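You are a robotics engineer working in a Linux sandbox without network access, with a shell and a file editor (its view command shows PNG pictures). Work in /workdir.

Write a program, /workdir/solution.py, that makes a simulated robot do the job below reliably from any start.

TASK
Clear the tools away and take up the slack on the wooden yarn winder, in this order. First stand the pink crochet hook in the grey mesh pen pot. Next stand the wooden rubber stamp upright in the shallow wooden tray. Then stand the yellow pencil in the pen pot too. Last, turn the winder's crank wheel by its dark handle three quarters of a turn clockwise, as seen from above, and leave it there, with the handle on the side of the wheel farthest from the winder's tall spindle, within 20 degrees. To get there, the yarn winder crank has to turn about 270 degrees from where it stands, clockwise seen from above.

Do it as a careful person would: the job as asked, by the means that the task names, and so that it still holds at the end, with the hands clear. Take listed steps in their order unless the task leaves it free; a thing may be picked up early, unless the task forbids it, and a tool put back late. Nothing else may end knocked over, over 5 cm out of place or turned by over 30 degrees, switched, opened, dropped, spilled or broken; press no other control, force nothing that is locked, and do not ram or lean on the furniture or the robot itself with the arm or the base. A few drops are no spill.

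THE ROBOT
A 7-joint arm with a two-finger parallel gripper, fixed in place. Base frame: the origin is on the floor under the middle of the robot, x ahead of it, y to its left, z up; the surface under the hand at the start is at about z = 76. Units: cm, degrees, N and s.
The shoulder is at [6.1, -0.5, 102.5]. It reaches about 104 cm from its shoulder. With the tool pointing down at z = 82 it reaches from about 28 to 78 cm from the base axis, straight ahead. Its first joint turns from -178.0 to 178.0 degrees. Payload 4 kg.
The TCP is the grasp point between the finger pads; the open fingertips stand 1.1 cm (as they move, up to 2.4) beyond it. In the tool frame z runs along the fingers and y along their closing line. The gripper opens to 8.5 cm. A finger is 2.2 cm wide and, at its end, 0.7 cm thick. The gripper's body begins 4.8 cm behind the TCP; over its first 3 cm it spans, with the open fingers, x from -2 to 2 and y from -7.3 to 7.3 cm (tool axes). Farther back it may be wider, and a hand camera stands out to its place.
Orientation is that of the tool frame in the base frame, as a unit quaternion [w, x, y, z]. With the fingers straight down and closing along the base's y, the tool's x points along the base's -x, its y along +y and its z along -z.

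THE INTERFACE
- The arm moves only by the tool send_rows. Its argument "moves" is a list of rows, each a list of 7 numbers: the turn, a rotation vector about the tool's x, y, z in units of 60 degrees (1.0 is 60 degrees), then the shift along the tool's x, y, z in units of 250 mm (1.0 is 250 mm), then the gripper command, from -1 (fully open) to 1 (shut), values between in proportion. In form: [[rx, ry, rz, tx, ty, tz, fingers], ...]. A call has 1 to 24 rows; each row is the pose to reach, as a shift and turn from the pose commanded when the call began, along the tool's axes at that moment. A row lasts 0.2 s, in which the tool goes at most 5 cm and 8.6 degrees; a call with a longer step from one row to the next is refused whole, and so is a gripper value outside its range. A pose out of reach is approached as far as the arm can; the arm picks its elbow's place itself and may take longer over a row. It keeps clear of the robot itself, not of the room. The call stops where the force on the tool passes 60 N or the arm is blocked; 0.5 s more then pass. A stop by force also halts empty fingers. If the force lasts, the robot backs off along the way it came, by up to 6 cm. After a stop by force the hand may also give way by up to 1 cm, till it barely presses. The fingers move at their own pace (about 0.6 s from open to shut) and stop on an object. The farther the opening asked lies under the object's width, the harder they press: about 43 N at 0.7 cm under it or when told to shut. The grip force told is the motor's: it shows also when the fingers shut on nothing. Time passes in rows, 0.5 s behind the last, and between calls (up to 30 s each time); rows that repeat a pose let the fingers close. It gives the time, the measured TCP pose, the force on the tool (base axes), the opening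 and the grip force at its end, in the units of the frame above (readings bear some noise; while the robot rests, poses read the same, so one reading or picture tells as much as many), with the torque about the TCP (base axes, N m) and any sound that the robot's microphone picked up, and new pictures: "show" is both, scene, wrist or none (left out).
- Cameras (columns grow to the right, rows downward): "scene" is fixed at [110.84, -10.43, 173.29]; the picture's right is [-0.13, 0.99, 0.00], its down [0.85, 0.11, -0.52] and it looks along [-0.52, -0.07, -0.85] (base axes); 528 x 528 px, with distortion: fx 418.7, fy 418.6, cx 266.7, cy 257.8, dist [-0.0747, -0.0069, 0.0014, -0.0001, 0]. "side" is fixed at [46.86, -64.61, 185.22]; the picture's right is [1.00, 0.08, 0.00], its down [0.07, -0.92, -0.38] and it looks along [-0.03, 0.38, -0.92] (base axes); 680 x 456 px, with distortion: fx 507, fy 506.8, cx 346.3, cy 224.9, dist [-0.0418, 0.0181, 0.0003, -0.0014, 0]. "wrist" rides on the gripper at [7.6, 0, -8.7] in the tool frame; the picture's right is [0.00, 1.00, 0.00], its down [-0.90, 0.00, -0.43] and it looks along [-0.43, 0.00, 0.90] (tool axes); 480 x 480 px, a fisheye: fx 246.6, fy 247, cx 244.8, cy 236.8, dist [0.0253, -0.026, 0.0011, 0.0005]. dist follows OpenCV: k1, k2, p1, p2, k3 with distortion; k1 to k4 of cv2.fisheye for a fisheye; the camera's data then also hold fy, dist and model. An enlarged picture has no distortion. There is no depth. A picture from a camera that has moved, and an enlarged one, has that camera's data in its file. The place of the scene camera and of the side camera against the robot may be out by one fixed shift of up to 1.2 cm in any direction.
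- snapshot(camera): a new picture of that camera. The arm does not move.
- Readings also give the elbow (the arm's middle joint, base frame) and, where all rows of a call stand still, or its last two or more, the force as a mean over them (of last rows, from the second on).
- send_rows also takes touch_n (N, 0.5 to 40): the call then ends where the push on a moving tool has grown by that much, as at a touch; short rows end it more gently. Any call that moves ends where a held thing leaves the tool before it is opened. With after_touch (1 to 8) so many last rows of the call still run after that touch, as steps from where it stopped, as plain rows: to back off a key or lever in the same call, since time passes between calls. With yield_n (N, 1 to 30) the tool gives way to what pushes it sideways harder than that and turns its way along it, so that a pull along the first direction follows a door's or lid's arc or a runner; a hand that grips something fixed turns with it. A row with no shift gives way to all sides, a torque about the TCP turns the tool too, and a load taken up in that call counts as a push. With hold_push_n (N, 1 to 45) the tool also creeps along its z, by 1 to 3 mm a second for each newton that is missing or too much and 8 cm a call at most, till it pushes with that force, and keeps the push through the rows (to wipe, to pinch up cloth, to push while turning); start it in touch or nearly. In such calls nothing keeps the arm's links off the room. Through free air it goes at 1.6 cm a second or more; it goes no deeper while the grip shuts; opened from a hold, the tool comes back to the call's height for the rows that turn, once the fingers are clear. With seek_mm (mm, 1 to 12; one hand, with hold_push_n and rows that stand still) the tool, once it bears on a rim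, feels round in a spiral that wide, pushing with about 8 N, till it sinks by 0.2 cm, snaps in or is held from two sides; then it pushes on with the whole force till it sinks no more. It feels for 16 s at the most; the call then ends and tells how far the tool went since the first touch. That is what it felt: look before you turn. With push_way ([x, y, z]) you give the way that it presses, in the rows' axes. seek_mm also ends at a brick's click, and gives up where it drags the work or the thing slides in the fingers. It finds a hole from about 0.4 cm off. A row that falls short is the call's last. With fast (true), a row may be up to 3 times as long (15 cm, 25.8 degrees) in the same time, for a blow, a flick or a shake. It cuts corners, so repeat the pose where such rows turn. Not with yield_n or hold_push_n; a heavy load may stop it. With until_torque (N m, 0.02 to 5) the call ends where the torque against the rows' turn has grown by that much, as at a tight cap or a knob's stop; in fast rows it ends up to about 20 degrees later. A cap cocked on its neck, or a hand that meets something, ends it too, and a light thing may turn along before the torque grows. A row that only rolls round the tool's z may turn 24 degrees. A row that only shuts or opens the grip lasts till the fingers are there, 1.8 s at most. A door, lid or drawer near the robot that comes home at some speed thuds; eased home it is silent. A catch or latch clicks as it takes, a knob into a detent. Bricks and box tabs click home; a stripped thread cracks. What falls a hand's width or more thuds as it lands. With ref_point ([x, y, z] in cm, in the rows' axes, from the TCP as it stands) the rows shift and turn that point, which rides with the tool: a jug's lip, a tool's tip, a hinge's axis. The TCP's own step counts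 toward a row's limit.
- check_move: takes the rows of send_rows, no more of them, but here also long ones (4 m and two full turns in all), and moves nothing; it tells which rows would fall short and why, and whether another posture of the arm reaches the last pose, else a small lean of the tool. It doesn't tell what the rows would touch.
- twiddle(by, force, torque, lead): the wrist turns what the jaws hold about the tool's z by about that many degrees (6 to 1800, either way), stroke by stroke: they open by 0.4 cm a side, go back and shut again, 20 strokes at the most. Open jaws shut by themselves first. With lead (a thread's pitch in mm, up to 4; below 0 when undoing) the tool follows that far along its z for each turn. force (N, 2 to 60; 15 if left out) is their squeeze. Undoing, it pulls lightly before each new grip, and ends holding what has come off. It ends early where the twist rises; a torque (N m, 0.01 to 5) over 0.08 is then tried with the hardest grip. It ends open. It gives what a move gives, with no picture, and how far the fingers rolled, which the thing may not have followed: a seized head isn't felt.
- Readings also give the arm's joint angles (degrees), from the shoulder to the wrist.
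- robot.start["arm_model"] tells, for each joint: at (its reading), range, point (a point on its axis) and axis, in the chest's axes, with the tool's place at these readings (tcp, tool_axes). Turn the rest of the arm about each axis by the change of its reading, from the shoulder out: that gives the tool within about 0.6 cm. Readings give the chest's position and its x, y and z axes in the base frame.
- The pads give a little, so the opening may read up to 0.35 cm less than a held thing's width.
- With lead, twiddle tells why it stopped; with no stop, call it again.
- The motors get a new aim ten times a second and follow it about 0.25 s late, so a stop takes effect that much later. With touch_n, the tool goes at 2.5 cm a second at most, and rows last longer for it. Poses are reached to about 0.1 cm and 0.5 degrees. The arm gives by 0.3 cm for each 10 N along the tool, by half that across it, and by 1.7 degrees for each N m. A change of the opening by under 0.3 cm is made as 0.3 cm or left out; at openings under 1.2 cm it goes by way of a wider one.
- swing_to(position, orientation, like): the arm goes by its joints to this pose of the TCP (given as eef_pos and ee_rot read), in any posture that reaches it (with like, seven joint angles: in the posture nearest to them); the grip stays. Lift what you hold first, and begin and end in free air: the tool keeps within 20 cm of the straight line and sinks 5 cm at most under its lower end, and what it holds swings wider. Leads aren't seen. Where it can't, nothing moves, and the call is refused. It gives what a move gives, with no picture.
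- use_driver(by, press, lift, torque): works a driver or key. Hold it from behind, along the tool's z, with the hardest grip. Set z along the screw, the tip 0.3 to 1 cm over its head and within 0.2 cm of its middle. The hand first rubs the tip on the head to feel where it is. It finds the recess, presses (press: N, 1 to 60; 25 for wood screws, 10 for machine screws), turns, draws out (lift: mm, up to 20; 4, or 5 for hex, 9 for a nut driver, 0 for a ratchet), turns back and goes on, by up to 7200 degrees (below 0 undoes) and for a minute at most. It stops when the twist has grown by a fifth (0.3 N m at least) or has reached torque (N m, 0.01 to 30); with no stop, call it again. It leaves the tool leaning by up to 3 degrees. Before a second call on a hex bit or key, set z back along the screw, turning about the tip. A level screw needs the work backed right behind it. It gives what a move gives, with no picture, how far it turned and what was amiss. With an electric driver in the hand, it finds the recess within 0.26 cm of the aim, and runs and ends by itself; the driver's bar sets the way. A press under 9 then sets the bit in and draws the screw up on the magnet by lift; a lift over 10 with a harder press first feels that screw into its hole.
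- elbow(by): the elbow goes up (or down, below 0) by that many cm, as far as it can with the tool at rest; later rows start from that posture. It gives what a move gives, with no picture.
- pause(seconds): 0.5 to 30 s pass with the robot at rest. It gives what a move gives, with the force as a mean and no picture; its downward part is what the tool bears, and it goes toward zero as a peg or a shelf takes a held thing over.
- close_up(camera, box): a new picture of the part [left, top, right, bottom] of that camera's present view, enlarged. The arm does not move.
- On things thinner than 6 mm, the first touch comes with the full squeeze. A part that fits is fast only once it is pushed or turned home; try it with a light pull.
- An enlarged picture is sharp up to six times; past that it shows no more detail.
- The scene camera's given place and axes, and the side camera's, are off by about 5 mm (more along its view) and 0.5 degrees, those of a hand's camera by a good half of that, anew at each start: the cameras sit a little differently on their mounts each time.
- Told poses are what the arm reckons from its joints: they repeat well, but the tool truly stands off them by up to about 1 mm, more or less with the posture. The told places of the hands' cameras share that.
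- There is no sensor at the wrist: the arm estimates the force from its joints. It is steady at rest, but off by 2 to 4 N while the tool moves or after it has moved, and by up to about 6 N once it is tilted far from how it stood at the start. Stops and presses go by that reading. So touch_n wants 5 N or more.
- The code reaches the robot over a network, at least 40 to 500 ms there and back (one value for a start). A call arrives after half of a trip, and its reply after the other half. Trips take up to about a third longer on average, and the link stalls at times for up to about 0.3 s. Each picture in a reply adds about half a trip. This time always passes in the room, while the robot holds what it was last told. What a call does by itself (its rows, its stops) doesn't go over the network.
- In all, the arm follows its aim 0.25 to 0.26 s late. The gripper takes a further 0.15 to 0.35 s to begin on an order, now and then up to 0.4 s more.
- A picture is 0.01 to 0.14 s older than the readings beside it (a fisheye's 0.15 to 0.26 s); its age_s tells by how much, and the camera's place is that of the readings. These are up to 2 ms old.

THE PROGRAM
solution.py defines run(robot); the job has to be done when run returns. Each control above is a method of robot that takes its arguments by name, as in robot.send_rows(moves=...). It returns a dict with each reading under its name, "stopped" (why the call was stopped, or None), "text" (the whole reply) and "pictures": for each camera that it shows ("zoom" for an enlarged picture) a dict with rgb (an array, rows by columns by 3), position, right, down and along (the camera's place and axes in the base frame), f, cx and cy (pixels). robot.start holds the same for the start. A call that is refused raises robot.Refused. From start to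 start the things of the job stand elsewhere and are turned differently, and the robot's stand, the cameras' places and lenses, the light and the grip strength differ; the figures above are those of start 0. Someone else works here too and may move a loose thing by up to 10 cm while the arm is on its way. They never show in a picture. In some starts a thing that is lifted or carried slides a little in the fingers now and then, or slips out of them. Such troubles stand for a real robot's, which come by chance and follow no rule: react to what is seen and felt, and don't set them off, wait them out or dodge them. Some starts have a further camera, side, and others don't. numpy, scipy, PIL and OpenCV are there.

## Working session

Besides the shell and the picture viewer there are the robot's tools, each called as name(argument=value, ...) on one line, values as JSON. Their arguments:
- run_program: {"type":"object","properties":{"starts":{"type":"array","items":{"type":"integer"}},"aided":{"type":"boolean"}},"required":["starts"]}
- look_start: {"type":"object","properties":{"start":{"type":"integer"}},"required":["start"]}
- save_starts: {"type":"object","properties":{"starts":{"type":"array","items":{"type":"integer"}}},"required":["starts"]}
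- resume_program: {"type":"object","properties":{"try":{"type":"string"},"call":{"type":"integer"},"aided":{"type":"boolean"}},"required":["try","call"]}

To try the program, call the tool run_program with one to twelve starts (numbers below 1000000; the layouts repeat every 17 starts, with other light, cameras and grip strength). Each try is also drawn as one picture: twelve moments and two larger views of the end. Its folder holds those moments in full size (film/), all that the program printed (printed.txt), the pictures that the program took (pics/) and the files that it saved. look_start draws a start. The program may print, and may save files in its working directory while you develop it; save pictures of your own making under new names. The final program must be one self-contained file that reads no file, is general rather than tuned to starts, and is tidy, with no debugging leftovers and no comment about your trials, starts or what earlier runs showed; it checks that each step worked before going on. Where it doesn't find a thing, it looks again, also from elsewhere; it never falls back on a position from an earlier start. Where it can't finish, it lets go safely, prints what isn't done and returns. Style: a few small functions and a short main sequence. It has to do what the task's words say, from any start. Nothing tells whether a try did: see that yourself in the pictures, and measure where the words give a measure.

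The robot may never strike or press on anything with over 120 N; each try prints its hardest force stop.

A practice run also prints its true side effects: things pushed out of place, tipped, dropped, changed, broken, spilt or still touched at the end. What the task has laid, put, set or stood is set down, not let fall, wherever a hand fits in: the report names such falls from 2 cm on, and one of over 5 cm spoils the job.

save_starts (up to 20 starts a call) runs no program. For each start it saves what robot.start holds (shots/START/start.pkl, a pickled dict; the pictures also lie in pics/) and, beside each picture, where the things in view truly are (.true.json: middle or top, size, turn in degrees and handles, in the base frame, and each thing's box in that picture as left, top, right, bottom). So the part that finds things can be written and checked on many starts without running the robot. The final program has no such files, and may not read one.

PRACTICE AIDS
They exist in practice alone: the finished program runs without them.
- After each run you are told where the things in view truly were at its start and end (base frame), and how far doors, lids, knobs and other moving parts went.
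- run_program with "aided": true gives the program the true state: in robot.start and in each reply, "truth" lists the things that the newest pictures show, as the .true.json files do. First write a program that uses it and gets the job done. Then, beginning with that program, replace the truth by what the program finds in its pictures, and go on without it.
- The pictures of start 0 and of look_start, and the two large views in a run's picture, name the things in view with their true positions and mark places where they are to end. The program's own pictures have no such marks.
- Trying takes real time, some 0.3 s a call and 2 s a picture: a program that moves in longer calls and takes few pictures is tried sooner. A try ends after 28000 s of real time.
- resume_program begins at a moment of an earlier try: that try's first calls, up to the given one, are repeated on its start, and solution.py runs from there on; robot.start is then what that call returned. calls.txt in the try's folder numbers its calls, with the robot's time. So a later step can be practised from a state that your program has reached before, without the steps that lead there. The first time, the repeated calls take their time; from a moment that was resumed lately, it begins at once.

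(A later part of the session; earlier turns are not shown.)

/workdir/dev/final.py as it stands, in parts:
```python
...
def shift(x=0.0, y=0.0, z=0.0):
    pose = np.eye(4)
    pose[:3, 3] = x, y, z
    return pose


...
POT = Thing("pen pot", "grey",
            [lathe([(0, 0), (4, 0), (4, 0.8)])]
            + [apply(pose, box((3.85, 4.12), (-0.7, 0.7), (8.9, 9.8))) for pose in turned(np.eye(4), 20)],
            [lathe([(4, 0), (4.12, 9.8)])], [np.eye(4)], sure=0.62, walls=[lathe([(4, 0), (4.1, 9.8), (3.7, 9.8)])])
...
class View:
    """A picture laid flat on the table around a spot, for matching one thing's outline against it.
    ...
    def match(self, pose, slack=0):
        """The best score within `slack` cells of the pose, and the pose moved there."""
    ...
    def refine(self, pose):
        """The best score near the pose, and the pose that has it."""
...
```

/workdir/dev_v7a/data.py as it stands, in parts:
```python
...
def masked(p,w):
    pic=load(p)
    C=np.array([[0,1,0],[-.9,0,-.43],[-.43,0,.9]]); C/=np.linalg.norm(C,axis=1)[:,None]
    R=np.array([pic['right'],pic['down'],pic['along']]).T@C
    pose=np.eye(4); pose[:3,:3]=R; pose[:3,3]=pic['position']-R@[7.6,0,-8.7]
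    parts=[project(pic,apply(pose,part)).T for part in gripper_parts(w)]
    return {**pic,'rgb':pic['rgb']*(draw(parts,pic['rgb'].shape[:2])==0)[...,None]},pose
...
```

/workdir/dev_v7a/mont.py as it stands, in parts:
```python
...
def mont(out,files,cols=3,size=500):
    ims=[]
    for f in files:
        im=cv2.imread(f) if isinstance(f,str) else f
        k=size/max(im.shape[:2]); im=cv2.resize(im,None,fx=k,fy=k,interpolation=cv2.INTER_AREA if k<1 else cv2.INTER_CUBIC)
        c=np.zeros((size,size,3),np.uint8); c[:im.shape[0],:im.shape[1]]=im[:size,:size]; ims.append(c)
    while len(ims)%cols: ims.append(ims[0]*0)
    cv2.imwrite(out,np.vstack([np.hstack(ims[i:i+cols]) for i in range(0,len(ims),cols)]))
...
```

run_program(starts=[62000,62001,62002,62003,62004,62005,62006,62007,62008,62009,62010,62011])

```text
start 62000: the program ran to its end; ended at 321 s after 142 calls; force stops 0; side effects: none; picture: runs/028_start62000/film.png
truly, at the start (base frame, cm): crochet hook middle [34.5, 32.7, 76.3], turned 59.0 degrees; pot top [57.7, 58.7, 76.4], turned -17.0 degrees; rubber stamp middle [54.1, 37.5, 79.8], turned 172.0 degrees; wooden tray top [37.1, 70.7, 76.3], turned -57.0 degrees; pencil middle [45.6, 14.6, 76.4], turned -55.0 degrees; yarn winder crank middle [77.1, 9.5, 79.4], turned to 0.0 degrees (shut 0.0, open 360.0); wooden tray middle [37.1, 70.7, 77.5], turned -57.0 degrees
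truly, at the end (base frame, cm): crochet hook middle [57.7, 59.4, 82.8], turned 85.0 degrees; pot top [57.7, 58.4, 76.4], turned -16.0 degrees; rubber stamp middle [37.2, 70.7, 80.2], turned -132.0 degrees; wooden tray top [37.1, 70.7, 76.3], turned -57.0 degrees; pencil middle [56.9, 60.0, 83.6], turned 88.0 degrees; yarn winder crank middle [77.5, 9.1, 79.4], turned to 265.9 degrees (shut 0.0, open 360.0); yarn winder spindle middle [77.5, 21.5, 83.0], turned to 797.7 degrees (shut 0.0, open 360.0); loose yarn middle [71.9, 31.0, 79.5]; ink pad middle [61.5, 10.0, 76.8], turned -90.0 degrees; index card middle [57.5, 24.5, 76.1], turned -87.0 degrees; box lid middle [91.5, 32.5, 83.1], turned -86.0 degrees; gift box middle [91.5, 32.5, 80.1], turned -86.0 degrees; desk lamp middle [104.5, 24.4, 98.8], turned -165.0 degrees; desk lamp switch middle [101.9, 16.3, 78.2], slid to -0.0 (shut 0.0, open 0.2); kitchen scale tare button middle [93.9, 44.5, 77.9], slid to -0.0 (shut 0.0, open 0.2)
truly, parts that move: yarn winder crank turns from 0 (shut) to 360 (open) degrees: 0 at the start, -4.5 to 265.9 on the way, 265.9 at the end; yarn winder spindle turns from 0 (shut) to 360 (open) degrees: 0 at the start, -13.6 to 797.7 on the way, 797.7 at the end; desk lamp switch slides from 0 (shut) to 2 (open) mm: -0 at the start, -0 to -0 on the way, -0 at the end; kitchen scale tare button slides from 0 (shut) to 2 (open) mm: -0 at the start, -0 to -0 on the way, -0 at the end; cream second upper arch turns from 0 (shut) to 180 (open) degrees: 168 at the start, 168 to 168 on the way, 168 at the end; cream second lower arch turns from 0 (shut) to 180 (open) degrees: 168 at the start, 168 to 168 on the way, 168 at the end; cream first upper arch turns from 0 (shut) to 180 (open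) degrees: 172 at the start, 172 to 172 on the way, 172 at the end; cream first lower arch turns from 0 (shut) to 180 (open) degrees: 172 at the start, 172 to 172 on the way, 172 at the end
Done.

start 62001: the program ran to its end; ended at 422 s after 179 calls; force stops 0; side effects: none; picture: runs/028_start62001/film.png
truly, at the start (base frame, cm): crochet hook middle [34.0, -27.7, 76.3], turned 144.0 degrees; pot top [84.9, -37.3, 76.4], turned 5.0 degrees; rubber stamp middle [51.1, -47.6, 79.8], turned -21.0 degrees; wooden tray top [89.5, -19.4, 76.3], turned -169.0 degrees; pencil middle [55.8, -21.2, 76.4], turned -81.0 degrees; yarn winder crank middle [34.5, -57.1, 79.4], turned to 0.0 degrees (shut 0.0, open 360.0); index card middle [49.5, -37.5, 76.1], turned -177.0 degrees; ink pad middle [35.0, -41.5, 76.8], turned 180.0 degrees; yarn winder spindle middle [46.5, -57.5, 83.0], turned to 0.0 degrees (shut 0.0, open 360.0); loose yarn middle [62.9, -50.7, 77.3]; pen pot middle [84.9, -37.3, 80.9], turned 5.0 degrees
truly, at the end (base frame, cm): crochet hook middle [85.7, -37.5, 82.5], turned 151.0 degrees; pot top [84.8, -37.2, 76.4], turned 5.0 degrees; rubber stamp middle [89.9, -19.7, 80.2], turned 101.0 degrees; wooden tray top [89.5, -19.4, 76.3], turned -169.0 degrees; pencil middle [85.9, -38.4, 83.5], turned 151.0 degrees; yarn winder crank middle [34.1, -57.5, 79.4], turned to 275.6 degrees (shut 0.0, open 360.0); yarn winder spindle middle [46.5, -57.5, 83.0], turned to 826.9 degrees (shut 0.0, open 360.0); loose yarn middle [55.7, -52.1, 79.5]; ink pad middle [35.0, -41.5, 76.8], turned 180.0 degrees; index card middle [49.5, -37.5, 76.1], turned -177.0 degrees; box lid middle [57.5, -71.5, 83.1], turned -176.0 degrees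; gift box middle [57.5, -71.5, 80.1], turned -176.0 degrees; desk lamp middle [49.4, -84.5, 98.8], turned 105.0 degrees; desk lamp switch middle [41.3, -81.9, 78.2], slid to -0.0 (shut 0.0, open 0.2); kitchen scale tare button middle [69.5, -73.9, 77.9], slid to -0.0 (shut 0.0, open 0.2)
truly, parts that move: yarn winder crank turns from 0 (shut) to 360 (open) degrees: 0 at the start, 0 to 275.6 on the way, 275.6 at the end; yarn winder spindle turns from 0 (shut) to 360 (open) degrees: 0 at the start, 0 to 826.9 on the way, 826.9 at the end; desk lamp switch slides from 0 (shut) to 2 (open) mm: -0 at the start, -0 to -0 on the way, -0 at the end; kitchen scale tare button slides from 0 (shut) to 2 (open) mm: -0 at the start, -0 to -0 on the way, -0 at the end; cream second upper arch turns from 0 (shut) to 180 (open) degrees: 168 at the start, 168 to 168 on the way, 168 at the end; cream second lower arch turns from 0 (shut) to 180 (open) degrees: 168 at the start, 168 to 168 on the way, 168 at the end
the pencil slipped out
the arm fell short
Done.

start 62002: the program ran to its end; ended at 379 s after 161 calls; force stops 0; side effects: none; picture: runs/028_start62002/film.png
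truly, at the start (base frame, cm): crochet hook middle [4.1, -37.2, 76.3], turned -115.0 degrees; pot top [33.8, -42.3, 76.4], turned 51.0 degrees; rubber stamp middle [36.1, -73.7, 79.8], turned -121.0 degrees; wooden tray top [61.5, -47.3, 76.3], turned 170.0 degrees; pencil middle [20.7, -35.7, 76.4], turned -54.0 degrees; yarn winder crank middle [4.5, -72.1, 79.4], turned to 0.0 degrees (shut 0.0, open 360.0); pen pot middle [33.8, -42.3, 80.9], turned 51.0 degrees; wooden tray middle [61.5, -47.3, 77.5], turned 170.0 degrees; index card middle [19.5, -52.5, 76.1], turned -177.0 degrees
truly, at the end (base frame, cm): crochet hook middle [33.2, -43.0, 82.7], turned -128.0 degrees; pot top [33.9, -42.2, 76.4], turned 51.0 degrees; rubber stamp middle [61.6, -47.6, 80.2], turned -29.0 degrees; wooden tray top [61.5, -47.3, 76.3], turned 170.0 degrees; pencil middle [33.6, -44.1, 83.7], turned -132.0 degrees; yarn winder crank middle [4.0, -72.5, 79.4], turned to 268.7 degrees (shut 0.0, open 360.0); yarn winder spindle middle [16.5, -72.5, 83.0], turned to 806.0 degrees (shut 0.0, open 360.0); loose yarn middle [25.9, -67.0, 79.4]; ink pad middle [5.0, -56.5, 76.8], turned 180.0 degrees; index card middle [19.5, -52.5, 76.1], turned -177.0 degrees; box lid middle [27.5, -86.5, 83.1], turned -176.0 degrees; gift box middle [27.5, -86.5, 80.1], turned -176.0 degrees; desk lamp middle [19.4, -99.5, 98.8], turned 105.0 degrees; desk lamp switch middle [11.2, -96.9, 78.2], slid to -0.0 (shut 0.0, open 0.2); pen pot middle [33.9, -42.2, 80.9], turned 51.0 degrees; kitchen scale tare button middle [39.5, -88.9, 77.9], slid to -0.0 (shut 0.0, open 0.2)
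truly, parts that move: yarn winder crank turns from 0 (shut) to 360 (open) degrees: 0 at the start, -4.8 to 268.7 on the way, 268.7 at the end; yarn winder spindle turns from 0 (shut) to 360 (open) degrees: 0 at the start, -14.5 to 806.1 on the way, 806 at the end; desk lamp switch slides from 0 (shut) to 2 (open) mm: -0 at the start, -0 to -0 on the way, -0 at the end; kitchen scale tare button slides from 0 (shut) to 2 (open) mm: -0 at the start, -0 to -0 on the way, -0 at the end; cream second upper arch turns from 0 (shut) to 180 (open) degrees: 168 at the start, 168 to 168 on the way, 168 at the end; cream second lower arch turns from 0 (shut) to 180 (open) degrees: 168 at the start, 168 to 168 on the way, 168 at the end
the fingers did not close on the pencil
Done.

start 62003: the program ran to its end; ended at 357 s after 144 calls; force stops 0; side effects: none; picture: runs/028_start62003/film.png
truly, at the start (base frame, cm): crochet hook middle [27.6, 35.9, 76.3], turned 117.0 degrees; pot top [35.2, 52.9, 76.4], turned 177.0 degrees; rubber stamp middle [80.5, 23.9, 79.8], turned -44.0 degrees; wooden tray top [40.0, 78.6, 76.3], turned -145.0 degrees; pencil middle [37.4, 22.0, 76.4], turned 4.0 degrees; yarn winder crank middle [72.1, 14.5, 79.4], turned to 0.0 degrees (shut 0.0, open 360.0); ink pad middle [56.5, 15.0, 76.8], turned -90.0 degrees; index card middle [52.5, 29.5, 76.1], turned -87.0 degrees; yarn winder spindle middle [72.5, 26.5, 83.0], turned to 0.0 degrees (shut 0.0, open 360.0); pen pot middle [35.2, 52.9, 80.9], turned 177.0 degrees
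truly, at the end (base frame, cm): crochet hook middle [34.7, 53.6, 82.7], turned 117.0 degrees; pot top [35.3, 52.7, 76.4], turned 177.0 degrees; rubber stamp middle [39.8, 78.6, 80.2], turned -10.0 degrees; wooden tray top [40.0, 78.6, 76.3], turned -145.0 degrees; pencil middle [33.7, 53.8, 83.7], turned 110.0 degrees; yarn winder crank middle [72.5, 14.1, 79.4], turned to 267.2 degrees (shut 0.0, open 360.0); yarn winder spindle middle [72.5, 26.5, 83.0], turned to 801.7 degrees (shut 0.0, open 360.0); loose yarn middle [66.9, 35.9, 79.4]; ink pad middle [56.5, 15.0, 76.8], turned -90.0 degrees; index card middle [52.5, 29.5, 76.1], turned -87.0 degrees; box lid middle [86.5, 37.5, 83.1], turned -86.0 degrees; gift box middle [86.5, 37.5, 80.1], turned -86.0 degrees; desk lamp middle [99.5, 29.4, 98.8], turned -165.0 degrees; desk lamp switch middle [96.9, 21.3, 78.2], slid to -0.0 (shut 0.0, open 0.2); kitchen scale tare button middle [88.9, 49.5, 77.9], slid to -0.0 (shut 0.0, open 0.2)
truly, parts that move: yarn winder crank turns from 0 (shut) to 360 (open) degrees: 0 at the start, -2.8 to 267.3 on the way, 267.2 at the end; yarn winder spindle turns from 0 (shut) to 360 (open) degrees: 0 at the start, -8.3 to 801.8 on the way, 801.7 at the end; desk lamp switch slides from 0 (shut) to 2 (open) mm: -0 at the start, -0 to -0 on the way, -0 at the end; kitchen scale tare button slides from 0 (shut) to 2 (open) mm: -0 at the start, -0 to -0 on the way, -0 at the end; cream second upper arch turns from 0 (shut) to 180 (open) degrees: 168 at the start, 168 to 168 on the way, 168 at the end; cream second lower arch turns from 0 (shut) to 180 (open) degrees: 168 at the start, 168 to 168 on the way, 168 at the end
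Done.

start 62004: the program ran to its end; ended at 308 s after 143 calls; force stops 0; side effects: none; picture: runs/028_start62004/film.png
truly, at the start (base frame, cm): crochet hook middle [43.6, 30.7, 76.3], turned 10.0 degrees; pot top [61.3, 34.7, 76.4], turned -11.0 degrees; rubber stamp middle [69.9, 24.5, 80.0], turned -145.0 degrees; wooden tray top [46.8, 64.9, 76.3], turned 50.0 degrees; pencil middle [40.0, 17.2, 76.4], turned -42.0 degrees; yarn winder crank middle [82.1, 4.5, 79.4], turned to 0.0 degrees (shut 0.0, open 360.0); ink pad middle [66.5, 5.0, 76.8], turned -90.0 degrees
truly, at the end (base frame, cm): crochet hook middle [61.7, 35.6, 82.5], turned -97.0 degrees; pot top [61.3, 34.7, 76.4], turned -11.0 degrees; rubber stamp middle [44.4, 61.9, 80.2], turned -116.0 degrees; wooden tray top [46.8, 64.9, 76.3], turned 50.0 degrees; pencil middle [62.3, 33.2, 83.6], turned -27.0 degrees; yarn winder crank middle [82.5, 4.0, 79.4], turned to 273.0 degrees (shut 0.0, open 360.0); yarn winder spindle middle [82.5, 16.5, 83.0], turned to 818.9 degrees (shut 0.0, open 360.0); ink pad middle [66.5, 5.0, 76.8], turned -90.0 degrees; loose yarn middle [77.0, 25.7, 79.4]; index card middle [62.5, 19.5, 76.1], turned -87.0 degrees; pen pot middle [61.3, 34.7, 80.9], turned -11.0 degrees; box lid middle [96.5, 27.5, 83.1], turned -86.0 degrees; gift box middle [96.5, 27.5, 80.1], turned -86.0 degrees; desk lamp middle [109.5, 19.4, 98.8], turned -165.0 degrees; desk lamp switch middle [106.9, 11.2, 78.2], slid to -0.0 (shut 0.0, open 0.2)
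truly, parts that move: yarn winder crank turns from 0 (shut) to 360 (open) degrees: 0 at the start, -5 to 273 on the way, 273 at the end; yarn winder spindle turns from 0 (shut) to 360 (open) degrees: 0 at the start, -15.1 to 818.9 on the way, 818.9 at the end; desk lamp switch slides from 0 (shut) to 2 (open) mm: -0 at the start, -0 to -0 on the way, -0 at the end; kitchen scale tare button slides from 0 (shut) to 2 (open) mm: -0 at the start, -0 to -0 on the way, -0 at the end; cream second upper arch turns from 0 (shut) to 180 (open) degrees: 168 at the start, 168 to 168 on the way, 168 at the end; cream second lower arch turns from 0 (shut) to 180 (open) degrees: 168 at the start, 168 to 168 on the way, 168 at the end
Done.

start 62005: the program ran to its end; ended at 319 s after 143 calls; force stops 0; side effects: none; picture: runs/028_start62005/film.png
truly, at the start (base frame, cm): crochet hook middle [17.5, -43.8, 76.3], turned -150.0 degrees; pot top [38.8, -29.2, 76.4], turned 145.0 degrees; rubber stamp middle [21.3, -81.8, 79.8], turned -2.0 degrees; wooden tray top [72.1, -44.7, 76.3], turned 32.0 degrees; pencil middle [28.3, -39.3, 76.4], turned -82.0 degrees; yarn winder crank middle [14.5, -72.1, 79.4], turned to 0.0 degrees (shut 0.0, open 360.0); ink pad middle [15.0, -56.5, 76.8], turned 180.0 degrees
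truly, at the end (base frame, cm): crochet hook middle [37.9, -29.8, 82.7], turned -125.0 degrees; pot top [38.5, -28.9, 76.4], turned 147.0 degrees; rubber stamp middle [72.0, -44.6, 80.2], turned 76.0 degrees; wooden tray top [72.1, -44.7, 76.3], turned 32.0 degrees; pencil middle [39.2, -27.3, 83.7], turned 37.0 degrees; yarn winder crank middle [14.0, -72.5, 79.4], turned to 269.1 degrees (shut 0.0, open 360.0); yarn winder spindle middle [26.5, -72.5, 83.0], turned to 807.2 degrees (shut 0.0, open 360.0); loose yarn middle [35.9, -67.0, 79.5]; ink pad middle [15.0, -56.5, 76.8], turned 180.0 degrees; index card middle [29.5, -52.5, 76.1], turned -177.0 degrees; box lid middle [37.5, -86.5, 83.1], turned -176.0 degrees; gift box middle [37.5, -86.5, 80.1], turned -176.0 degrees; desk lamp middle [29.4, -99.5, 98.8], turned 105.0 degrees; desk lamp switch middle [21.2, -96.9, 78.2], slid to -0.0 (shut 0.0, open 0.2); kitchen scale tare button middle [49.5, -88.9, 77.9], slid to -0.0 (shut 0.0, open 0.2)
truly, parts that move: yarn winder crank turns from 0 (shut) to 360 (open) degrees: 0 at the start, -4.2 to 269.1 on the way, 269.1 at the end; yarn winder spindle turns from 0 (shut) to 360 (open) degrees: 0 at the start, -12.7 to 807.3 on the way, 807.2 at the end; desk lamp switch slides from 0 (shut) to 2 (open) mm: -0 at the start, -0 to -0 on the way, -0 at the end; kitchen scale tare button slides from 0 (shut) to 2 (open) mm: -0 at the start, -0 to -0 on the way, -0 at the end; cream second upper arch turns from 0 (shut) to 180 (open) degrees: 168 at the start, 168 to 168 on the way, 168 at the end; cream second lower arch turns from 0 (shut) to 180 (open) degrees: 168 at the start, 168 to 168 on the way, 168 at the end
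Done.

start 62006: the program ran to its end; ended at 786 s after 337 calls; force stops 0; side effects: none; picture: runs/028_start62006/film.png
truly, at the start (base frame, cm): crochet hook middle [45.6, 4.4, 76.3], turned 159.0 degrees; pot top [67.6, 26.5, 76.4], turned -56.0 degrees; rubber stamp middle [75.9, 0.5, 80.0], turned 80.0 degrees; wooden tray top [81.5, 42.7, 76.3], turned 100.0 degrees; pencil middle [52.2, 20.7, 76.4], turned -144.0 degrees; yarn winder crank middle [68.3, -19.5, 79.4], turned to 0.0 degrees (shut 0.0, open 360.0); pen pot middle [67.6, 26.5, 80.9], turned -56.0 degrees; index card middle [65.1, 5.0, 76.1], turned -132.0 degrees
truly, at the end (base frame, cm): crochet hook middle [67.8, 27.3, 82.6], turned -104.0 degrees; pot top [67.6, 26.5, 76.4], turned -56.0 degrees; rubber stamp middle [81.8, 43.4, 80.2], turned 130.0 degrees; wooden tray top [81.5, 42.7, 76.3], turned 100.0 degrees; pencil middle [63.8, 34.3, 76.4], turned -101.0 degrees; yarn winder crank middle [68.3, -19.5, 79.4], turned to 0.0 degrees (shut 0.0, open 360.0); pen pot middle [67.6, 26.5, 80.9], turned -56.0 degrees; wooden tray middle [81.5, 42.7, 77.5], turned 100.0 degrees; index card middle [65.1, 5.0, 76.1], turned -132.0 degrees; loose yarn middle [83.9, 5.2, 77.3]; ink pad middle [57.6, -8.1, 76.8], turned -135.0 degrees
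truly, parts that move: yarn winder crank turns from 0 (shut) to 360 (open) degrees: 0 at the start, 0 to 0 on the way, 0 at the end; yarn winder spindle turns from 0 (shut) to 360 (open) degrees: 0 at the start, 0 to 0 on the way, 0 at the end; desk lamp switch slides from 0 (shut) to 2 (open) mm: -0 at the start, -0 to -0 on the way, -0 at the end; kitchen scale tare button slides from 0 (shut) to 2 (open) mm: -0 at the start, -0 to -0 on the way, -0 at the end; cream second upper arch turns from 0 (shut) to 180 (open) degrees: 168 at the start, 168 to 168 on the way, 168 at the end; cream second lower arch turns from 0 (shut) to 180 (open) degrees: 168 at the start, 168 to 168 on the way, 168 at the end
the pen pot is not where it was
the pen pot is not where it was
the pencil slipped out
the pen pot is not where it was
the fingers did not close on the pencil
the pen pot is not where it was
the pen pot is not where it was
the pen pot is not where it was
the pencil slipped out
Not done: stand the pencil in the pen pot; turn the crank

start 62007: the program ran to its end; ended at 342 s after 144 calls; force stops 0; side effects: none; picture: runs/028_start62007/film.png
truly, at the start (base frame, cm): crochet hook middle [34.9, -29.7, 76.3], turned -171.0 degrees; pot top [48.8, -6.8, 76.4], turned 54.0 degrees; rubber stamp middle [68.5, -34.8, 79.9], turned 149.0 degrees; wooden tray top [76.7, 7.4, 76.3], turned 16.0 degrees; pencil middle [44.2, -13.6, 76.4], turned -57.0 degrees; yarn winder crank middle [61.2, -54.8, 79.4], turned to 0.0 degrees (shut 0.0, open 360.0); pen pot middle [48.8, -6.8, 80.9], turned 54.0 degrees; wooden tray middle [76.7, 7.4, 77.5], turned 16.0 degrees
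truly, at the end (base frame, cm): crochet hook middle [48.4, -7.5, 82.6], turned -112.0 degrees; pot top [48.0, -8.3, 76.4], turned 52.0 degrees; rubber stamp middle [76.5, 7.9, 80.2], turned -164.0 degrees; wooden tray top [76.7, 7.4, 76.3], turned 16.0 degrees; pencil middle [49.3, -7.1, 83.6], turned 68.0 degrees; yarn winder crank middle [61.2, -55.5, 79.4], turned to 266.6 degrees (shut 0.0, open 360.0); yarn winder spindle middle [70.0, -46.7, 83.0], turned to 799.8 degrees (shut 0.0, open 360.0); ink pad middle [50.5, -43.5, 76.8], turned -135.0 degrees; loose yarn middle [72.8, -36.0, 79.4]; index card middle [58.0, -30.4, 76.1], turned -132.0 degrees; box lid middle [87.7, -48.8, 83.1], turned -131.0 degrees; gift box middle [87.7, -48.8, 80.1], turned -131.0 degrees; desk lamp middle [91.2, -63.7, 98.8], turned 150.0 degrees; desk lamp switch middle [83.5, -67.6, 78.2], slid to -0.0 (shut 0.0, open 0.2); pen pot middle [48.0, -8.3, 80.9], turned 52.0 degrees
truly, parts that move: yarn winder crank turns from 0 (shut) to 360 (open) degrees: 0 at the start, -3.5 to 266.6 on the way, 266.6 at the end; yarn winder spindle turns from 0 (shut) to 360 (open) degrees: 0 at the start, -10.6 to 799.8 on the way, 799.8 at the end; desk lamp switch slides from 0 (shut) to 2 (open) mm: -0 at the start, -0 to -0 on the way, -0 at the end; cream second upper arch turns from 0 (shut) to 180 (open) degrees: 168 at the start, 168 to 168 on the way, 168 at the end; cream second lower arch turns from 0 (shut) to 180 (open) degrees: 168 at the start, 168 to 168 on the way, 168 at the end; kitchen scale tare button slides from 0 (shut) to 2 (open) mm: -0 at the start, -0 to -0 on the way, -0 at the end
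Done.

start 62008: the program ran to its end; ended at 361 s after 146 calls; force stops 0; side effects: none; picture: runs/028_start62008/film.png
truly, at the start (base frame, cm): crochet hook middle [39.8, 9.1, 76.3], turned -164.0 degrees; pot top [60.6, 35.4, 76.4], turned -154.0 degrees; rubber stamp middle [61.0, 20.5, 79.8], turned 163.0 degrees; wooden tray top [50.5, 64.5, 76.3], turned -153.0 degrees; pencil middle [42.4, -6.0, 76.4], turned 134.0 degrees; yarn winder crank middle [82.1, -5.5, 79.4], turned to 0.0 degrees (shut 0.0, open 360.0); index card middle [62.5, 9.5, 76.1], turned -87.0 degrees; pen pot middle [60.6, 35.4, 80.9], turned -154.0 degrees; ink pad middle [66.5, -5.0, 76.8], turned -90.0 degrees
truly, at the end (base frame, cm): crochet hook middle [61.0, 36.3, 82.6], turned -87.0 degrees; pot top [60.6, 35.4, 76.4], turned -154.0 degrees; rubber stamp middle [50.5, 64.3, 80.2], turned 163.0 degrees; wooden tray top [50.5, 64.5, 76.3], turned -153.0 degrees; pencil middle [60.2, 36.8, 83.5], turned -88.0 degrees; yarn winder crank middle [82.5, -6.0, 79.4], turned to 269.7 degrees (shut 0.0, open 360.0); yarn winder spindle middle [82.5, 6.5, 83.0], turned to 809.0 degrees (shut 0.0, open 360.0); loose yarn middle [77.0, 15.9, 79.4]; ink pad middle [66.5, -5.0, 76.8], turned -90.0 degrees; index card middle [62.5, 9.5, 76.1], turned -87.0 degrees; box lid middle [96.5, 17.5, 83.1], turned -86.0 degrees; gift box middle [96.5, 17.5, 80.1], turned -86.0 degrees; pen pot middle [60.6, 35.4, 80.9], turned -154.0 degrees; desk lamp middle [109.5, 9.4, 98.8], turned -165.0 degrees; desk lamp switch middle [106.9, 1.2, 78.2], slid to -0.0 (shut 0.0, open 0.2); kitchen scale tare button middle [98.9, 29.5, 77.9], slid to -0.0 (shut 0.0,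 open 0.2)
truly, parts that move: yarn winder crank turns from 0 (shut) to 360 (open) degrees: 0 at the start, -2.3 to 269.7 on the way, 269.7 at the end; yarn winder spindle turns from 0 (shut) to 360 (open) degrees: 0 at the start, -7 to 809 on the way, 809 at the end; desk lamp switch slides from 0 (shut) to 2 (open) mm: -0 at the start, -0 to -0 on the way, -0 at the end; kitchen scale tare button slides from 0 (shut) to 2 (open) mm: -0 at the start, -0 to -0 on the way, -0 at the end; cream second upper arch turns from 0 (shut) to 180 (open) degrees: 168 at the start, 168 to 168 on the way, 168 at the end; cream second lower arch turns from 0 (shut) to 180 (open) degrees: 168 at the start, 168 to 168 on the way, 168 at the end
Done.

start 62009: the program ran to its end; ended at 357 s after 153 calls; force stops 0; side effects: none; picture: runs/028_start62009/film.png
truly, at the start (base frame, cm): crochet hook middle [33.1, 45.8, 76.3], turned 167.0 degrees; pot top [48.4, 52.2, 76.4], turned -85.0 degrees; rubber stamp middle [62.9, 40.6, 79.8], turned 99.0 degrees; wooden tray top [42.9, 74.4, 76.3], turned -86.0 degrees; pencil middle [35.6, 26.3, 76.4], turned 52.0 degrees; yarn winder crank middle [72.1, 24.5, 79.4], turned to 0.0 degrees (shut 0.0, open 360.0); pen pot middle [48.4, 52.2, 80.9], turned -85.0 degrees; index card middle [52.5, 39.5, 76.1], turned -87.0 degrees; ink pad middle [56.5, 25.0, 76.8], turned -90.0 degrees
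truly, at the end (base frame, cm): crochet hook middle [47.8, 53.0, 82.8], turned 118.0 degrees; pot top [48.5, 52.1, 76.4], turned -85.0 degrees; rubber stamp middle [42.9, 74.2, 80.2], turned 168.0 degrees; wooden tray top [42.9, 74.4, 76.3], turned -86.0 degrees; pencil middle [48.4, 54.1, 83.8], turned 127.0 degrees; yarn winder crank middle [72.5, 24.1, 79.4], turned to 266.0 degrees (shut 0.0, open 360.0); yarn winder spindle middle [72.5, 36.5, 83.0], turned to 798.0 degrees (shut 0.0, open 360.0); loose yarn middle [66.9, 45.9, 79.4]; ink pad middle [56.5, 25.0, 76.8], turned -90.0 degrees; index card middle [52.5, 39.5, 76.1], turned -87.0 degrees; box lid middle [86.5, 47.5, 83.1], turned -86.0 degrees; gift box middle [86.5, 47.5, 80.1], turned -86.0 degrees; pen pot middle [48.5, 52.1, 80.9], turned -85.0 degrees; desk lamp middle [99.5, 39.4, 98.8], turned -165.0 degrees; desk lamp switch middle [96.9, 31.3, 78.2], slid to -0.0 (shut 0.0, open 0.2); kitchen scale tare button middle [88.9, 59.5, 77.9], slid to -0.0 (shut 0.0, open 0.2)
truly, parts that move: yarn winder crank turns from 0 (shut) to 360 (open) degrees: 0 at the start, 0 to 266 on the way, 266 at the end; yarn winder spindle turns from 0 (shut) to 360 (open) degrees: 0 at the start, 0 to 798 on the way, 798 at the end; desk lamp switch slides from 0 (shut) to 2 (open) mm: -0 at the start, -0 to -0 on the way, -0 at the end; kitchen scale tare button slides from 0 (shut) to 2 (open) mm: -0 at the start, -0 to -0 on the way, -0 at the end; cream second upper arch turns from 0 (shut) to 180 (open) degrees: 168 at the start, 168 to 168 on the way, 168 at the end; cream second lower arch turns from 0 (shut) to 180 (open) degrees: 168 at the start, 168 to 168 on the way, 168 at the end
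the arm fell short
Done.

start 62010: the program ran to its end; ended at 551 s after 260 calls; force stops 0; side effects: none; picture: runs/028_start62010/film.png
truly, at the start (base frame, cm): crochet hook middle [49.3, -7.0, 76.3], turned -3.0 degrees; pot top [37.0, 18.3, 76.4], turned 125.0 degrees; rubber stamp middle [70.2, 3.8, 79.9], turned 52.0 degrees; wooden tray top [46.5, 55.0, 76.3], turned -109.0 degrees; pencil middle [45.9, -11.6, 76.4], turned -170.0 degrees; yarn winder crank middle [82.1, -15.5, 79.4], turned to 0.0 degrees (shut 0.0, open 360.0); index card middle [62.5, -0.5, 76.1], turned -87.0 degrees; pen pot middle [37.0, 18.3, 80.9], turned 125.0 degrees; ink pad middle [66.5, -15.0, 76.8], turned -90.0 degrees; loose yarn middle [75.7, 12.9, 77.3]; yarn winder spindle middle [82.5, -3.5, 83.0], turned to 0.0 degrees (shut 0.0, open 360.0)
truly, at the end (base frame, cm): crochet hook middle [35.6, 20.2, 83.3], turned -59.0 degrees; pot top [36.9, 18.4, 76.4], turned 125.0 degrees; rubber stamp middle [45.9, 55.0, 80.2], turned 126.0 degrees; wooden tray top [46.5, 55.0, 76.3], turned -109.0 degrees; pencil middle [37.6, 17.0, 83.5], turned 103.0 degrees; yarn winder crank middle [82.5, -16.0, 79.4], turned to 266.9 degrees (shut 0.0, open 360.0); yarn winder spindle middle [82.5, -3.5, 83.0], turned to 800.8 degrees (shut 0.0, open 360.0); loose yarn middle [76.9, 5.9, 79.4]; ink pad middle [66.5, -15.0, 76.8], turned -90.0 degrees; index card middle [63.5, -0.2, 76.1], turned -84.0 degrees; box lid middle [96.5, 7.5, 83.1], turned -86.0 degrees; gift box middle [96.5, 7.5, 80.1], turned -86.0 degrees; desk lamp middle [109.5, -0.6, 98.8], turned -165.0 degrees; desk lamp switch middle [106.9, -8.8, 78.2], slid to -0.0 (shut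 0.0, open 0.2); kitchen scale tare button middle [98.9, 19.5, 77.9], slid to -0.0 (shut 0.0, open 0.2)
truly, parts that move: yarn winder crank turns from 0 (shut) to 360 (open) degrees: 0 at the start, 0 to 266.9 on the way, 266.9 at the end; yarn winder spindle turns from 0 (shut) to 360 (open) degrees: 0 at the start, 0 to 800.8 on the way, 800.8 at the end; desk lamp switch slides from 0 (shut) to 2 (open) mm: -0 at the start, -0 to -0 on the way, -0 at the end; kitchen scale tare button slides from 0 (shut) to 2 (open) mm: -0 at the start, -0 to -0 on the way, -0 at the end; cream second upper arch turns from 0 (shut) to 180 (open) degrees: 168 at the start, 168 to 168 on the way, 168 at the end; cream second lower arch turns from 0 (shut) to 180 (open) degrees: 168 at the start, 168 to 168 on the way, 168 at the end
Done.

start 62011: the program ran to its end; ended at 348 s after 146 calls; force stops 0; side effects: none; picture: runs/028_start62011/film.png
truly, at the start (base frame, cm): crochet hook middle [35.6, 28.4, 76.3], turned -15.0 degrees; pot top [42.4, 40.3, 76.4], turned 20.0 degrees; rubber stamp middle [82.1, 10.2, 79.8], turned 126.0 degrees; wooden tray top [33.7, 69.1, 76.3], turned -36.0 degrees; pencil middle [30.0, 18.0, 76.4], turned -160.0 degrees; yarn winder crank middle [72.1, 4.5, 79.4], turned to 0.0 degrees (shut 0.0, open 360.0); ink pad middle [56.5, 5.0, 76.8], turned -90.0 degrees
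truly, at the end (base frame, cm): crochet hook middle [42.1, 41.2, 82.7], turned 113.0 degrees; pot top [42.5, 40.2, 76.4], turned 20.0 degrees; rubber stamp middle [33.8, 69.0, 80.2], turned -171.0 degrees; wooden tray top [33.7, 69.1, 76.3], turned -36.0 degrees; pencil middle [42.9, 42.1, 83.6], turned -61.0 degrees; yarn winder crank middle [72.5, 4.1, 79.4], turned to 264.4 degrees (shut 0.0, open 360.0); yarn winder spindle middle [72.5, 16.5, 83.0], turned to 793.3 degrees (shut 0.0, open 360.0); loose yarn middle [66.9, 25.9, 79.4]; ink pad middle [56.5, 5.0, 76.8], turned -90.0 degrees; index card middle [52.5, 19.5, 76.1], turned -87.0 degrees; box lid middle [86.5, 27.5, 83.1], turned -86.0 degrees; gift box middle [86.5, 27.5, 80.1], turned -86.0 degrees; desk lamp middle [99.5, 19.4, 98.8], turned -165.0 degrees; desk lamp switch middle [96.9, 11.2, 78.2], slid to -0.0 (shut 0.0, open 0.2); kitchen scale tare button middle [88.9, 39.5, 77.9], slid to -0.0 (shut 0.0, open 0.2); pen pot middle [42.5, 40.2, 80.9], turned 20.0 degrees
truly, parts that move: yarn winder crank turns from 0 (shut) to 360 (open) degrees: 0 at the start, 0 to 264.4 on the way, 264.4 at the end; yarn winder spindle turns from 0 (shut) to 360 (open) degrees: 0 at the start, 0 to 793.3 on the way, 793.3 at the end; desk lamp switch slides from 0 (shut) to 2 (open) mm: -0 at the start, -0 to -0 on the way, -0 at the end; kitchen scale tare button slides from 0 (shut) to 2 (open) mm: -0 at the start, -0 to -0 on the way, -0 at the end; cream second upper arch turns from 0 (shut) to 180 (open) degrees: 168 at the start, 168 to 168 on the way, 168 at the end; cream second lower arch turns from 0 (shut) to 180 (open) degrees: 168 at the start, 168 to 168 on the way, 168 at the end
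Done.
```

```bash
cd /workdir && cmp solution.py dev/final.py && cp solution.py solution_v7.py && rm -rf dev_v7a && cp -r dev dev_v7 && cat dev/data.py dev/cam.py dev/lib.py; ls runs/028_start62006 runs/028_start62006/pics | grep -v json | tr '\n' ' '; echo; awk '{printf "%s:%s ", $1, substr($4,1,4)}' runs/028_start62006/calls.txt | cut -c1-1500
```

```text
import sys,glob,re; sys.path.insert(0,'dev')
from lib import *; from runpics import pics; from cam import load
def masked(p,w):
    pic=load(p)
    C=np.array([[0,1,0],[-.9,0,-.43],[-.43,0,.9]]); C/=np.linalg.norm(C,axis=1)[:,None]
    R=np.array([pic['right'],pic['down'],pic['along']]).T@C
    pose=np.eye(4); pose[:3,:3]=R; pose[:3,3]=pic['position']-R@[7.6,0,-8.7]
    parts=[project(pic,apply(pose,part)).T for part in gripper_parts(w)]
    return {**pic,'rgb':pic['rgb']*(draw(parts,pic['rgb'].shape[:2])==0)[...,None]},pose
def items(*pats):
    for pat in pats:
      for d in sorted(glob.glob(f'/workdir/runs/{pat}*')):
        L=open(d+'/log.txt').read().split('\n'); info={}; w=8.5
        for i,l in enumerate(L):
            m=re.search(r'\] w ([\d.-]+)',l)
            if m and l[0].isdigit(): w=float(m[1])
            m=re.match(r'(\d+) snapshot (\w+)',l)
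            if m:
                nxt=[x for x in L[i+1:i+5] if re.match(r'\s+(search|track|find)',x)]
                info[int(m[1])]=(m[2],w,nxt[0].strip() if nxt else '')
        for n,p,t in pics(d.split('/')[-1]):
            if n in info and info[n][0]=='wrist' and 'wrist' in p: yield d.split('start')[-1],n,p,info[n][1],info[n][2],t
import numpy as np, cv2, json
def load(path):
    path=path.replace('.png','')
    p=json.load(open(path+'.json'))
    p={k:(np.array(v) if isinstance(v,list) else v) for k,v in p.items()}
    p['rgb']=cv2.imread(path+'.png')[...,::-1].copy()
    return p
def project(p,pts):
    v=(np.asarray(pts,float)-p['position'])@np.array([p['right'],p['down'],p['along']]).T
    x,y,z=v[...,0],v[...,1],v[...,2]
    if p.get('model')=='fisheye':
        r=np.hypot(x,y)+1e-9; t=np.arctan2(r,z); k=p['dist']
        s=t*(1+k[0]*t**2+k[1]*t**4+k[2]*t**6+k[3]*t**8)/r
        x,y=x*s,y*s
    else:
        x,y=x/z,y/z
        if 'dist' in p:
            k1,k2,p1,p2,k3=p['dist']; r2=x*x+y*y; s=1+k1*r2+k2*r2**2+k3*r2**3
            x,y=x*s+2*p1*x*y+p2*(r2+2*x*x),y*s+p1*(r2+2*y*y)+2*p2*x*y
    return np.stack([p['cx']+p['f']*x,p['cy']+p.get('fy',p['f'])*y],-1)
def plane(p,o,a,b,ra,rb,res,grid=None):
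    A,B=np.meshgrid(np.arange(*ra,res),np.arange(*rb,res))
    uv=project(p,np.array(o)+A[...,None]*np.array(a)+B[...,None]*np.array(b)).astype(np.float32)
    im=cv2.remap(p['rgb'][...,::-1].copy(),uv[...,0],uv[...,1],cv2.INTER_CUBIC)
    if grid:
        ov=im.copy()
        for g in np.arange(np.ceil(ra[0]/grid)*grid,ra[1],grid):
            x=int(round((g-ra[0])/res)); cv2.line(ov,(x,0),(x,9999),(0,255,255),1); cv2.putText(im,'%g'%g,(x+1,10),0,.35,(0,0,255))
        for g in np.arange(np.ceil(rb[0]/grid)*grid,rb[1],grid):
            y=int(round((g-rb[0])/res)); cv2.line(ov,(0,y),(9999,y),(0,255,255),1); cv2.putText(im,'%g'%g,(0,y-1),0,.35,(0,0,255))
        im=cv2.addWeighted(im,.7,ov,.3,0)
    return im
def ray(p,uv):
    K=np.array([[p['f'],0,p['cx']],[0,p.get('fy',p['f']),p['cy']],[0,0,1]]); u=np.array([[uv]],float)
    n=cv2.fisheye.undistortPoints(u,K,p['dist']) if p.get('model')=='fisheye' else cv2.undistortPoints(u,K,p.get('dist'))
    d=n[0,0,0]*p['right']+n[0,0,1]*p['down']+p['along']; return d/np.linalg.norm(d)
exec(open('/workdir/dev/base.py').read()+open('/workdir/dev/see.py').read()+open('/workdir/dev/job.py').read())
runs/028_start62006: calls.txt film film.png pics printed.txt solution.py  runs/028_start62006/pics: 000_scene.png 000_side.png 000_wrist.png 007_wrist.png 011_wrist.png 015_wrist.png 021_wrist.png 028_wrist.png 034_wrist.png 039_wrist.png 048_wrist.png 052_wrist.png 056_wrist.png 060_wrist.png 065_wrist.png 079_wrist.png 082_wrist.png 086_wrist.png 089_wrist.png 094_wrist.png 101_wrist.png 105_wrist.png 115_wrist.png 118_wrist.png 123_wrist.png 129_wrist.png 134_wrist.png 144_wrist.png 148_wrist.png 152_wrist.png 159_wrist.png 165_wrist.png 169_wrist.png 173_wrist.png 180_wrist.png 184_wrist.png 193_wrist.png 196_wrist.png 201_wrist.png 210_wrist.png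 214_wrist.png 217_wrist.png 222_wrist.png 229_wrist.png 234_wrist.png 245_wrist.png 249_wrist.png 254_wrist.png 260_wrist.png 266_wrist.png 278_wrist.png 281_wrist.png 285_wrist.png 292_wrist.png 296_wrist.png 305_wrist.png 308_wrist.png 313_wrist.png 319_wrist.png 327_wrist.png 330_wrist.png 333_wrist.png 338_wrist.png 348_wrist.png 351_wrist.png 356_wrist.png 367_wrist.png 370_wrist.png 375_wrist.png 
1:send 2:send 3:swin 4:paus 5:snap 6:send 7:paus 8:snap 9:send 10:paus 11:snap 12:send 13:send 14:paus 15:snap 16:send 17:send 18:send 19:send 20:paus 21:snap 22:send 23:send 24:paus 25:snap 26:send 27:send 28:paus 29:snap 30:send 31:send 32:send 33:send 34:send 35:paus 36:snap 37:send 38:paus 39:snap 40:send 41:paus 42:snap 43:send 44:paus 45:snap 46:send 47:send 48:paus 49:snap 50:send 51:send 52:send 53:send 54:send 55:send 56:send 57:send 58:send 59:paus 60:snap 61:send 62:paus 63:snap 64:send 65:paus 66:snap 67:send 68:paus 69:snap 70:send 71:send 72:paus 73:snap 74:send 75:send 76:send 77:send 78:paus 79:snap 80:send 81:send 82:paus 83:snap 84:send 85:send 86:send 87:send 88:send 89:send 90:paus 91:snap 92:send 93:paus 94:snap 95:send 96:send 97:paus 98:snap 99:send 100:send 101:send 102:send 103:paus 104:snap 105:send 106:send 107:paus 108:snap 109:send 110:send 111:send 112:send 113:send 114:send 115:swin 116:paus 117:snap 118:send 119:paus 120:snap 121:send 122:send 123:paus 124:snap 125:send 126:send 127:send 128:send 129:paus 130:snap 131:send 132:send 133:send 134:send 135:paus 136:snap 137:send 138:paus 139:snap 140:send 141:send 142:paus 143:snap 144:send 145:send 146:send 147:send 148:paus 149:snap 150:send 151:send 152:paus 153:snap 154:send 155:send 156:send 157:send 158:send 159:send 160:paus 161:snap 162:send 163:paus 164:snap 165:send 166:send 167:paus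 168:snap 169:send 170:send 171:send 172:send 173:send 174:send 175:send 176:paus 177:snap 178:send 179:pa
```

View /workdir/runs/028_start62006/film.png

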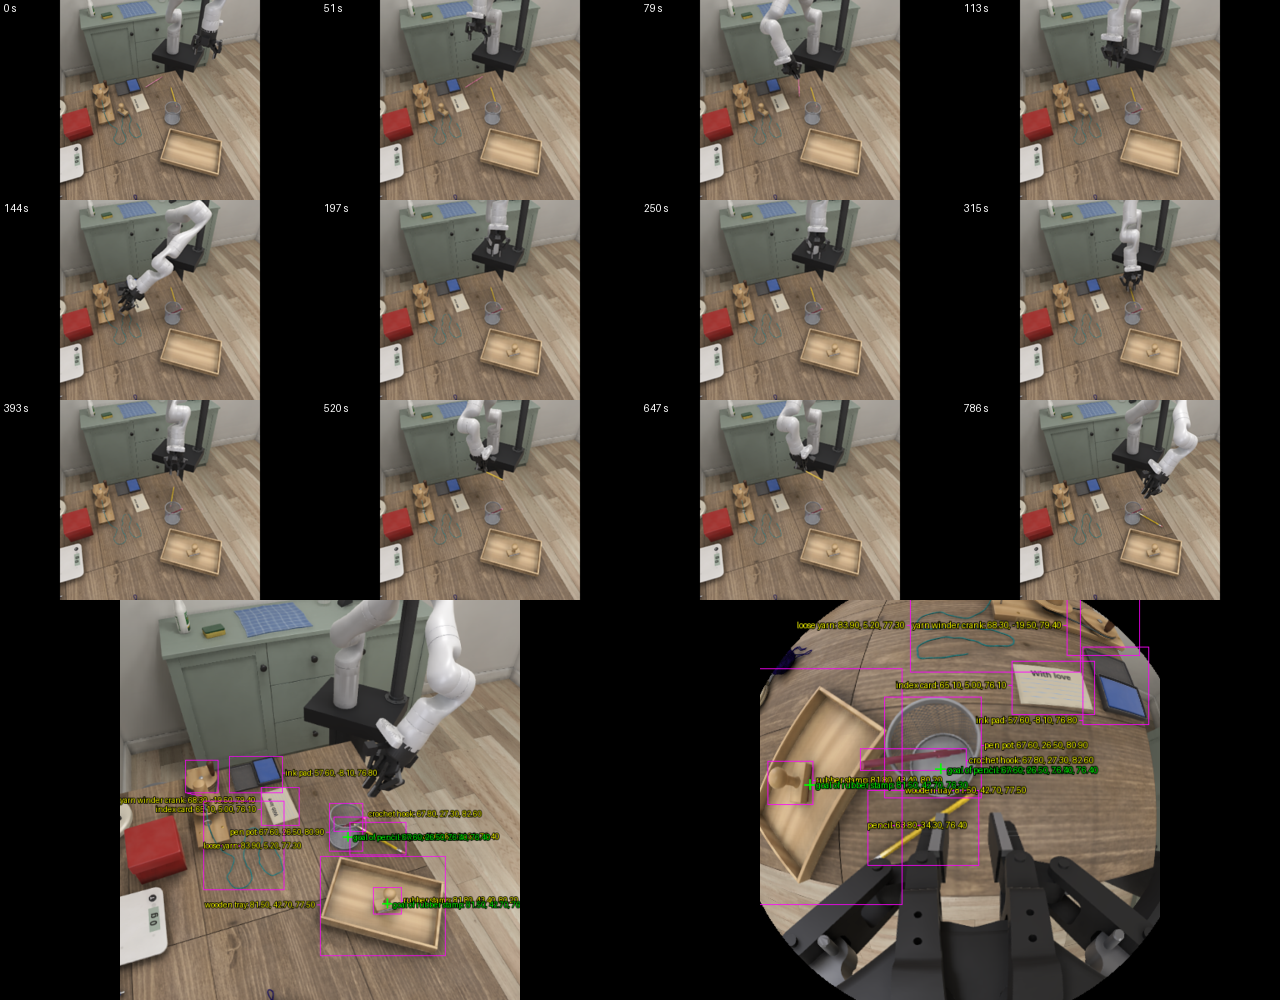

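```bash
cd /workdir && cat > dev/t_potfail.py <<'E'
import sys; sys.path.insert(0,'dev')
from data import *; from mont import mont
np.set_printoptions(precision=2,suppress=True)
d='runs/028_start62006/pics/'
P=shift(67.6,26.5,76); ims=[]
for n in sys.argv[1:]:
    pic,pose=masked(d+n+'_wrist.png',0.7)
    v=View(pic,POT,P[:2,3],25+POT.radius); s,seen=v.refine(P)
    print(n,pose[:3,3],'lean %.0f'%np.degrees(np.arcsin(pose[2,0])),'score %.2f'%s,'at truth %.2f'%v.match(P,2)[0],seen[:2,3]-P[:2,3])
    ims.append(d+n+'_wrist.png')
mont('pics/potfail.png',ims,4,330)
E
OMP_NUM_THREADS=1 python3 dev/t_potfail.py 034 039 101 105 129 134 201 210
```

```text
034 [ 68.52  26.78 100.63] lean -45 score 0.78 at truth 0.59 [-0.43 -0.71]
039 [67.55 26.13 96.32] lean -43 score 0.70 at truth 0.53 [-0.39 -0.69]
101 [47.7  17.23 78.68] lean 15 score -0.17 at truth -1.47 [-13.71  -4.53]
105 [ 68.25  25.79 107.95] lean -65 score 0.02 at truth -0.34 [0.78 8.34]
129 [47.82 17.16 78.62] lean 15 score -0.07 at truth -1.47 [-16.73  -6.93]
134 [ 68.21  25.87 107.7 ] lean -65 score -0.26 at truth -0.28 [-0.21 -0.56]
201 [46.75 18.12 90.61] lean 15 score 0.56 at truth 0.51 [0.77 0.07]
210 [ 62.29  24.43 102.29] lean 10 score 0.89 at truth 0.67 [0.54 0.01]
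```

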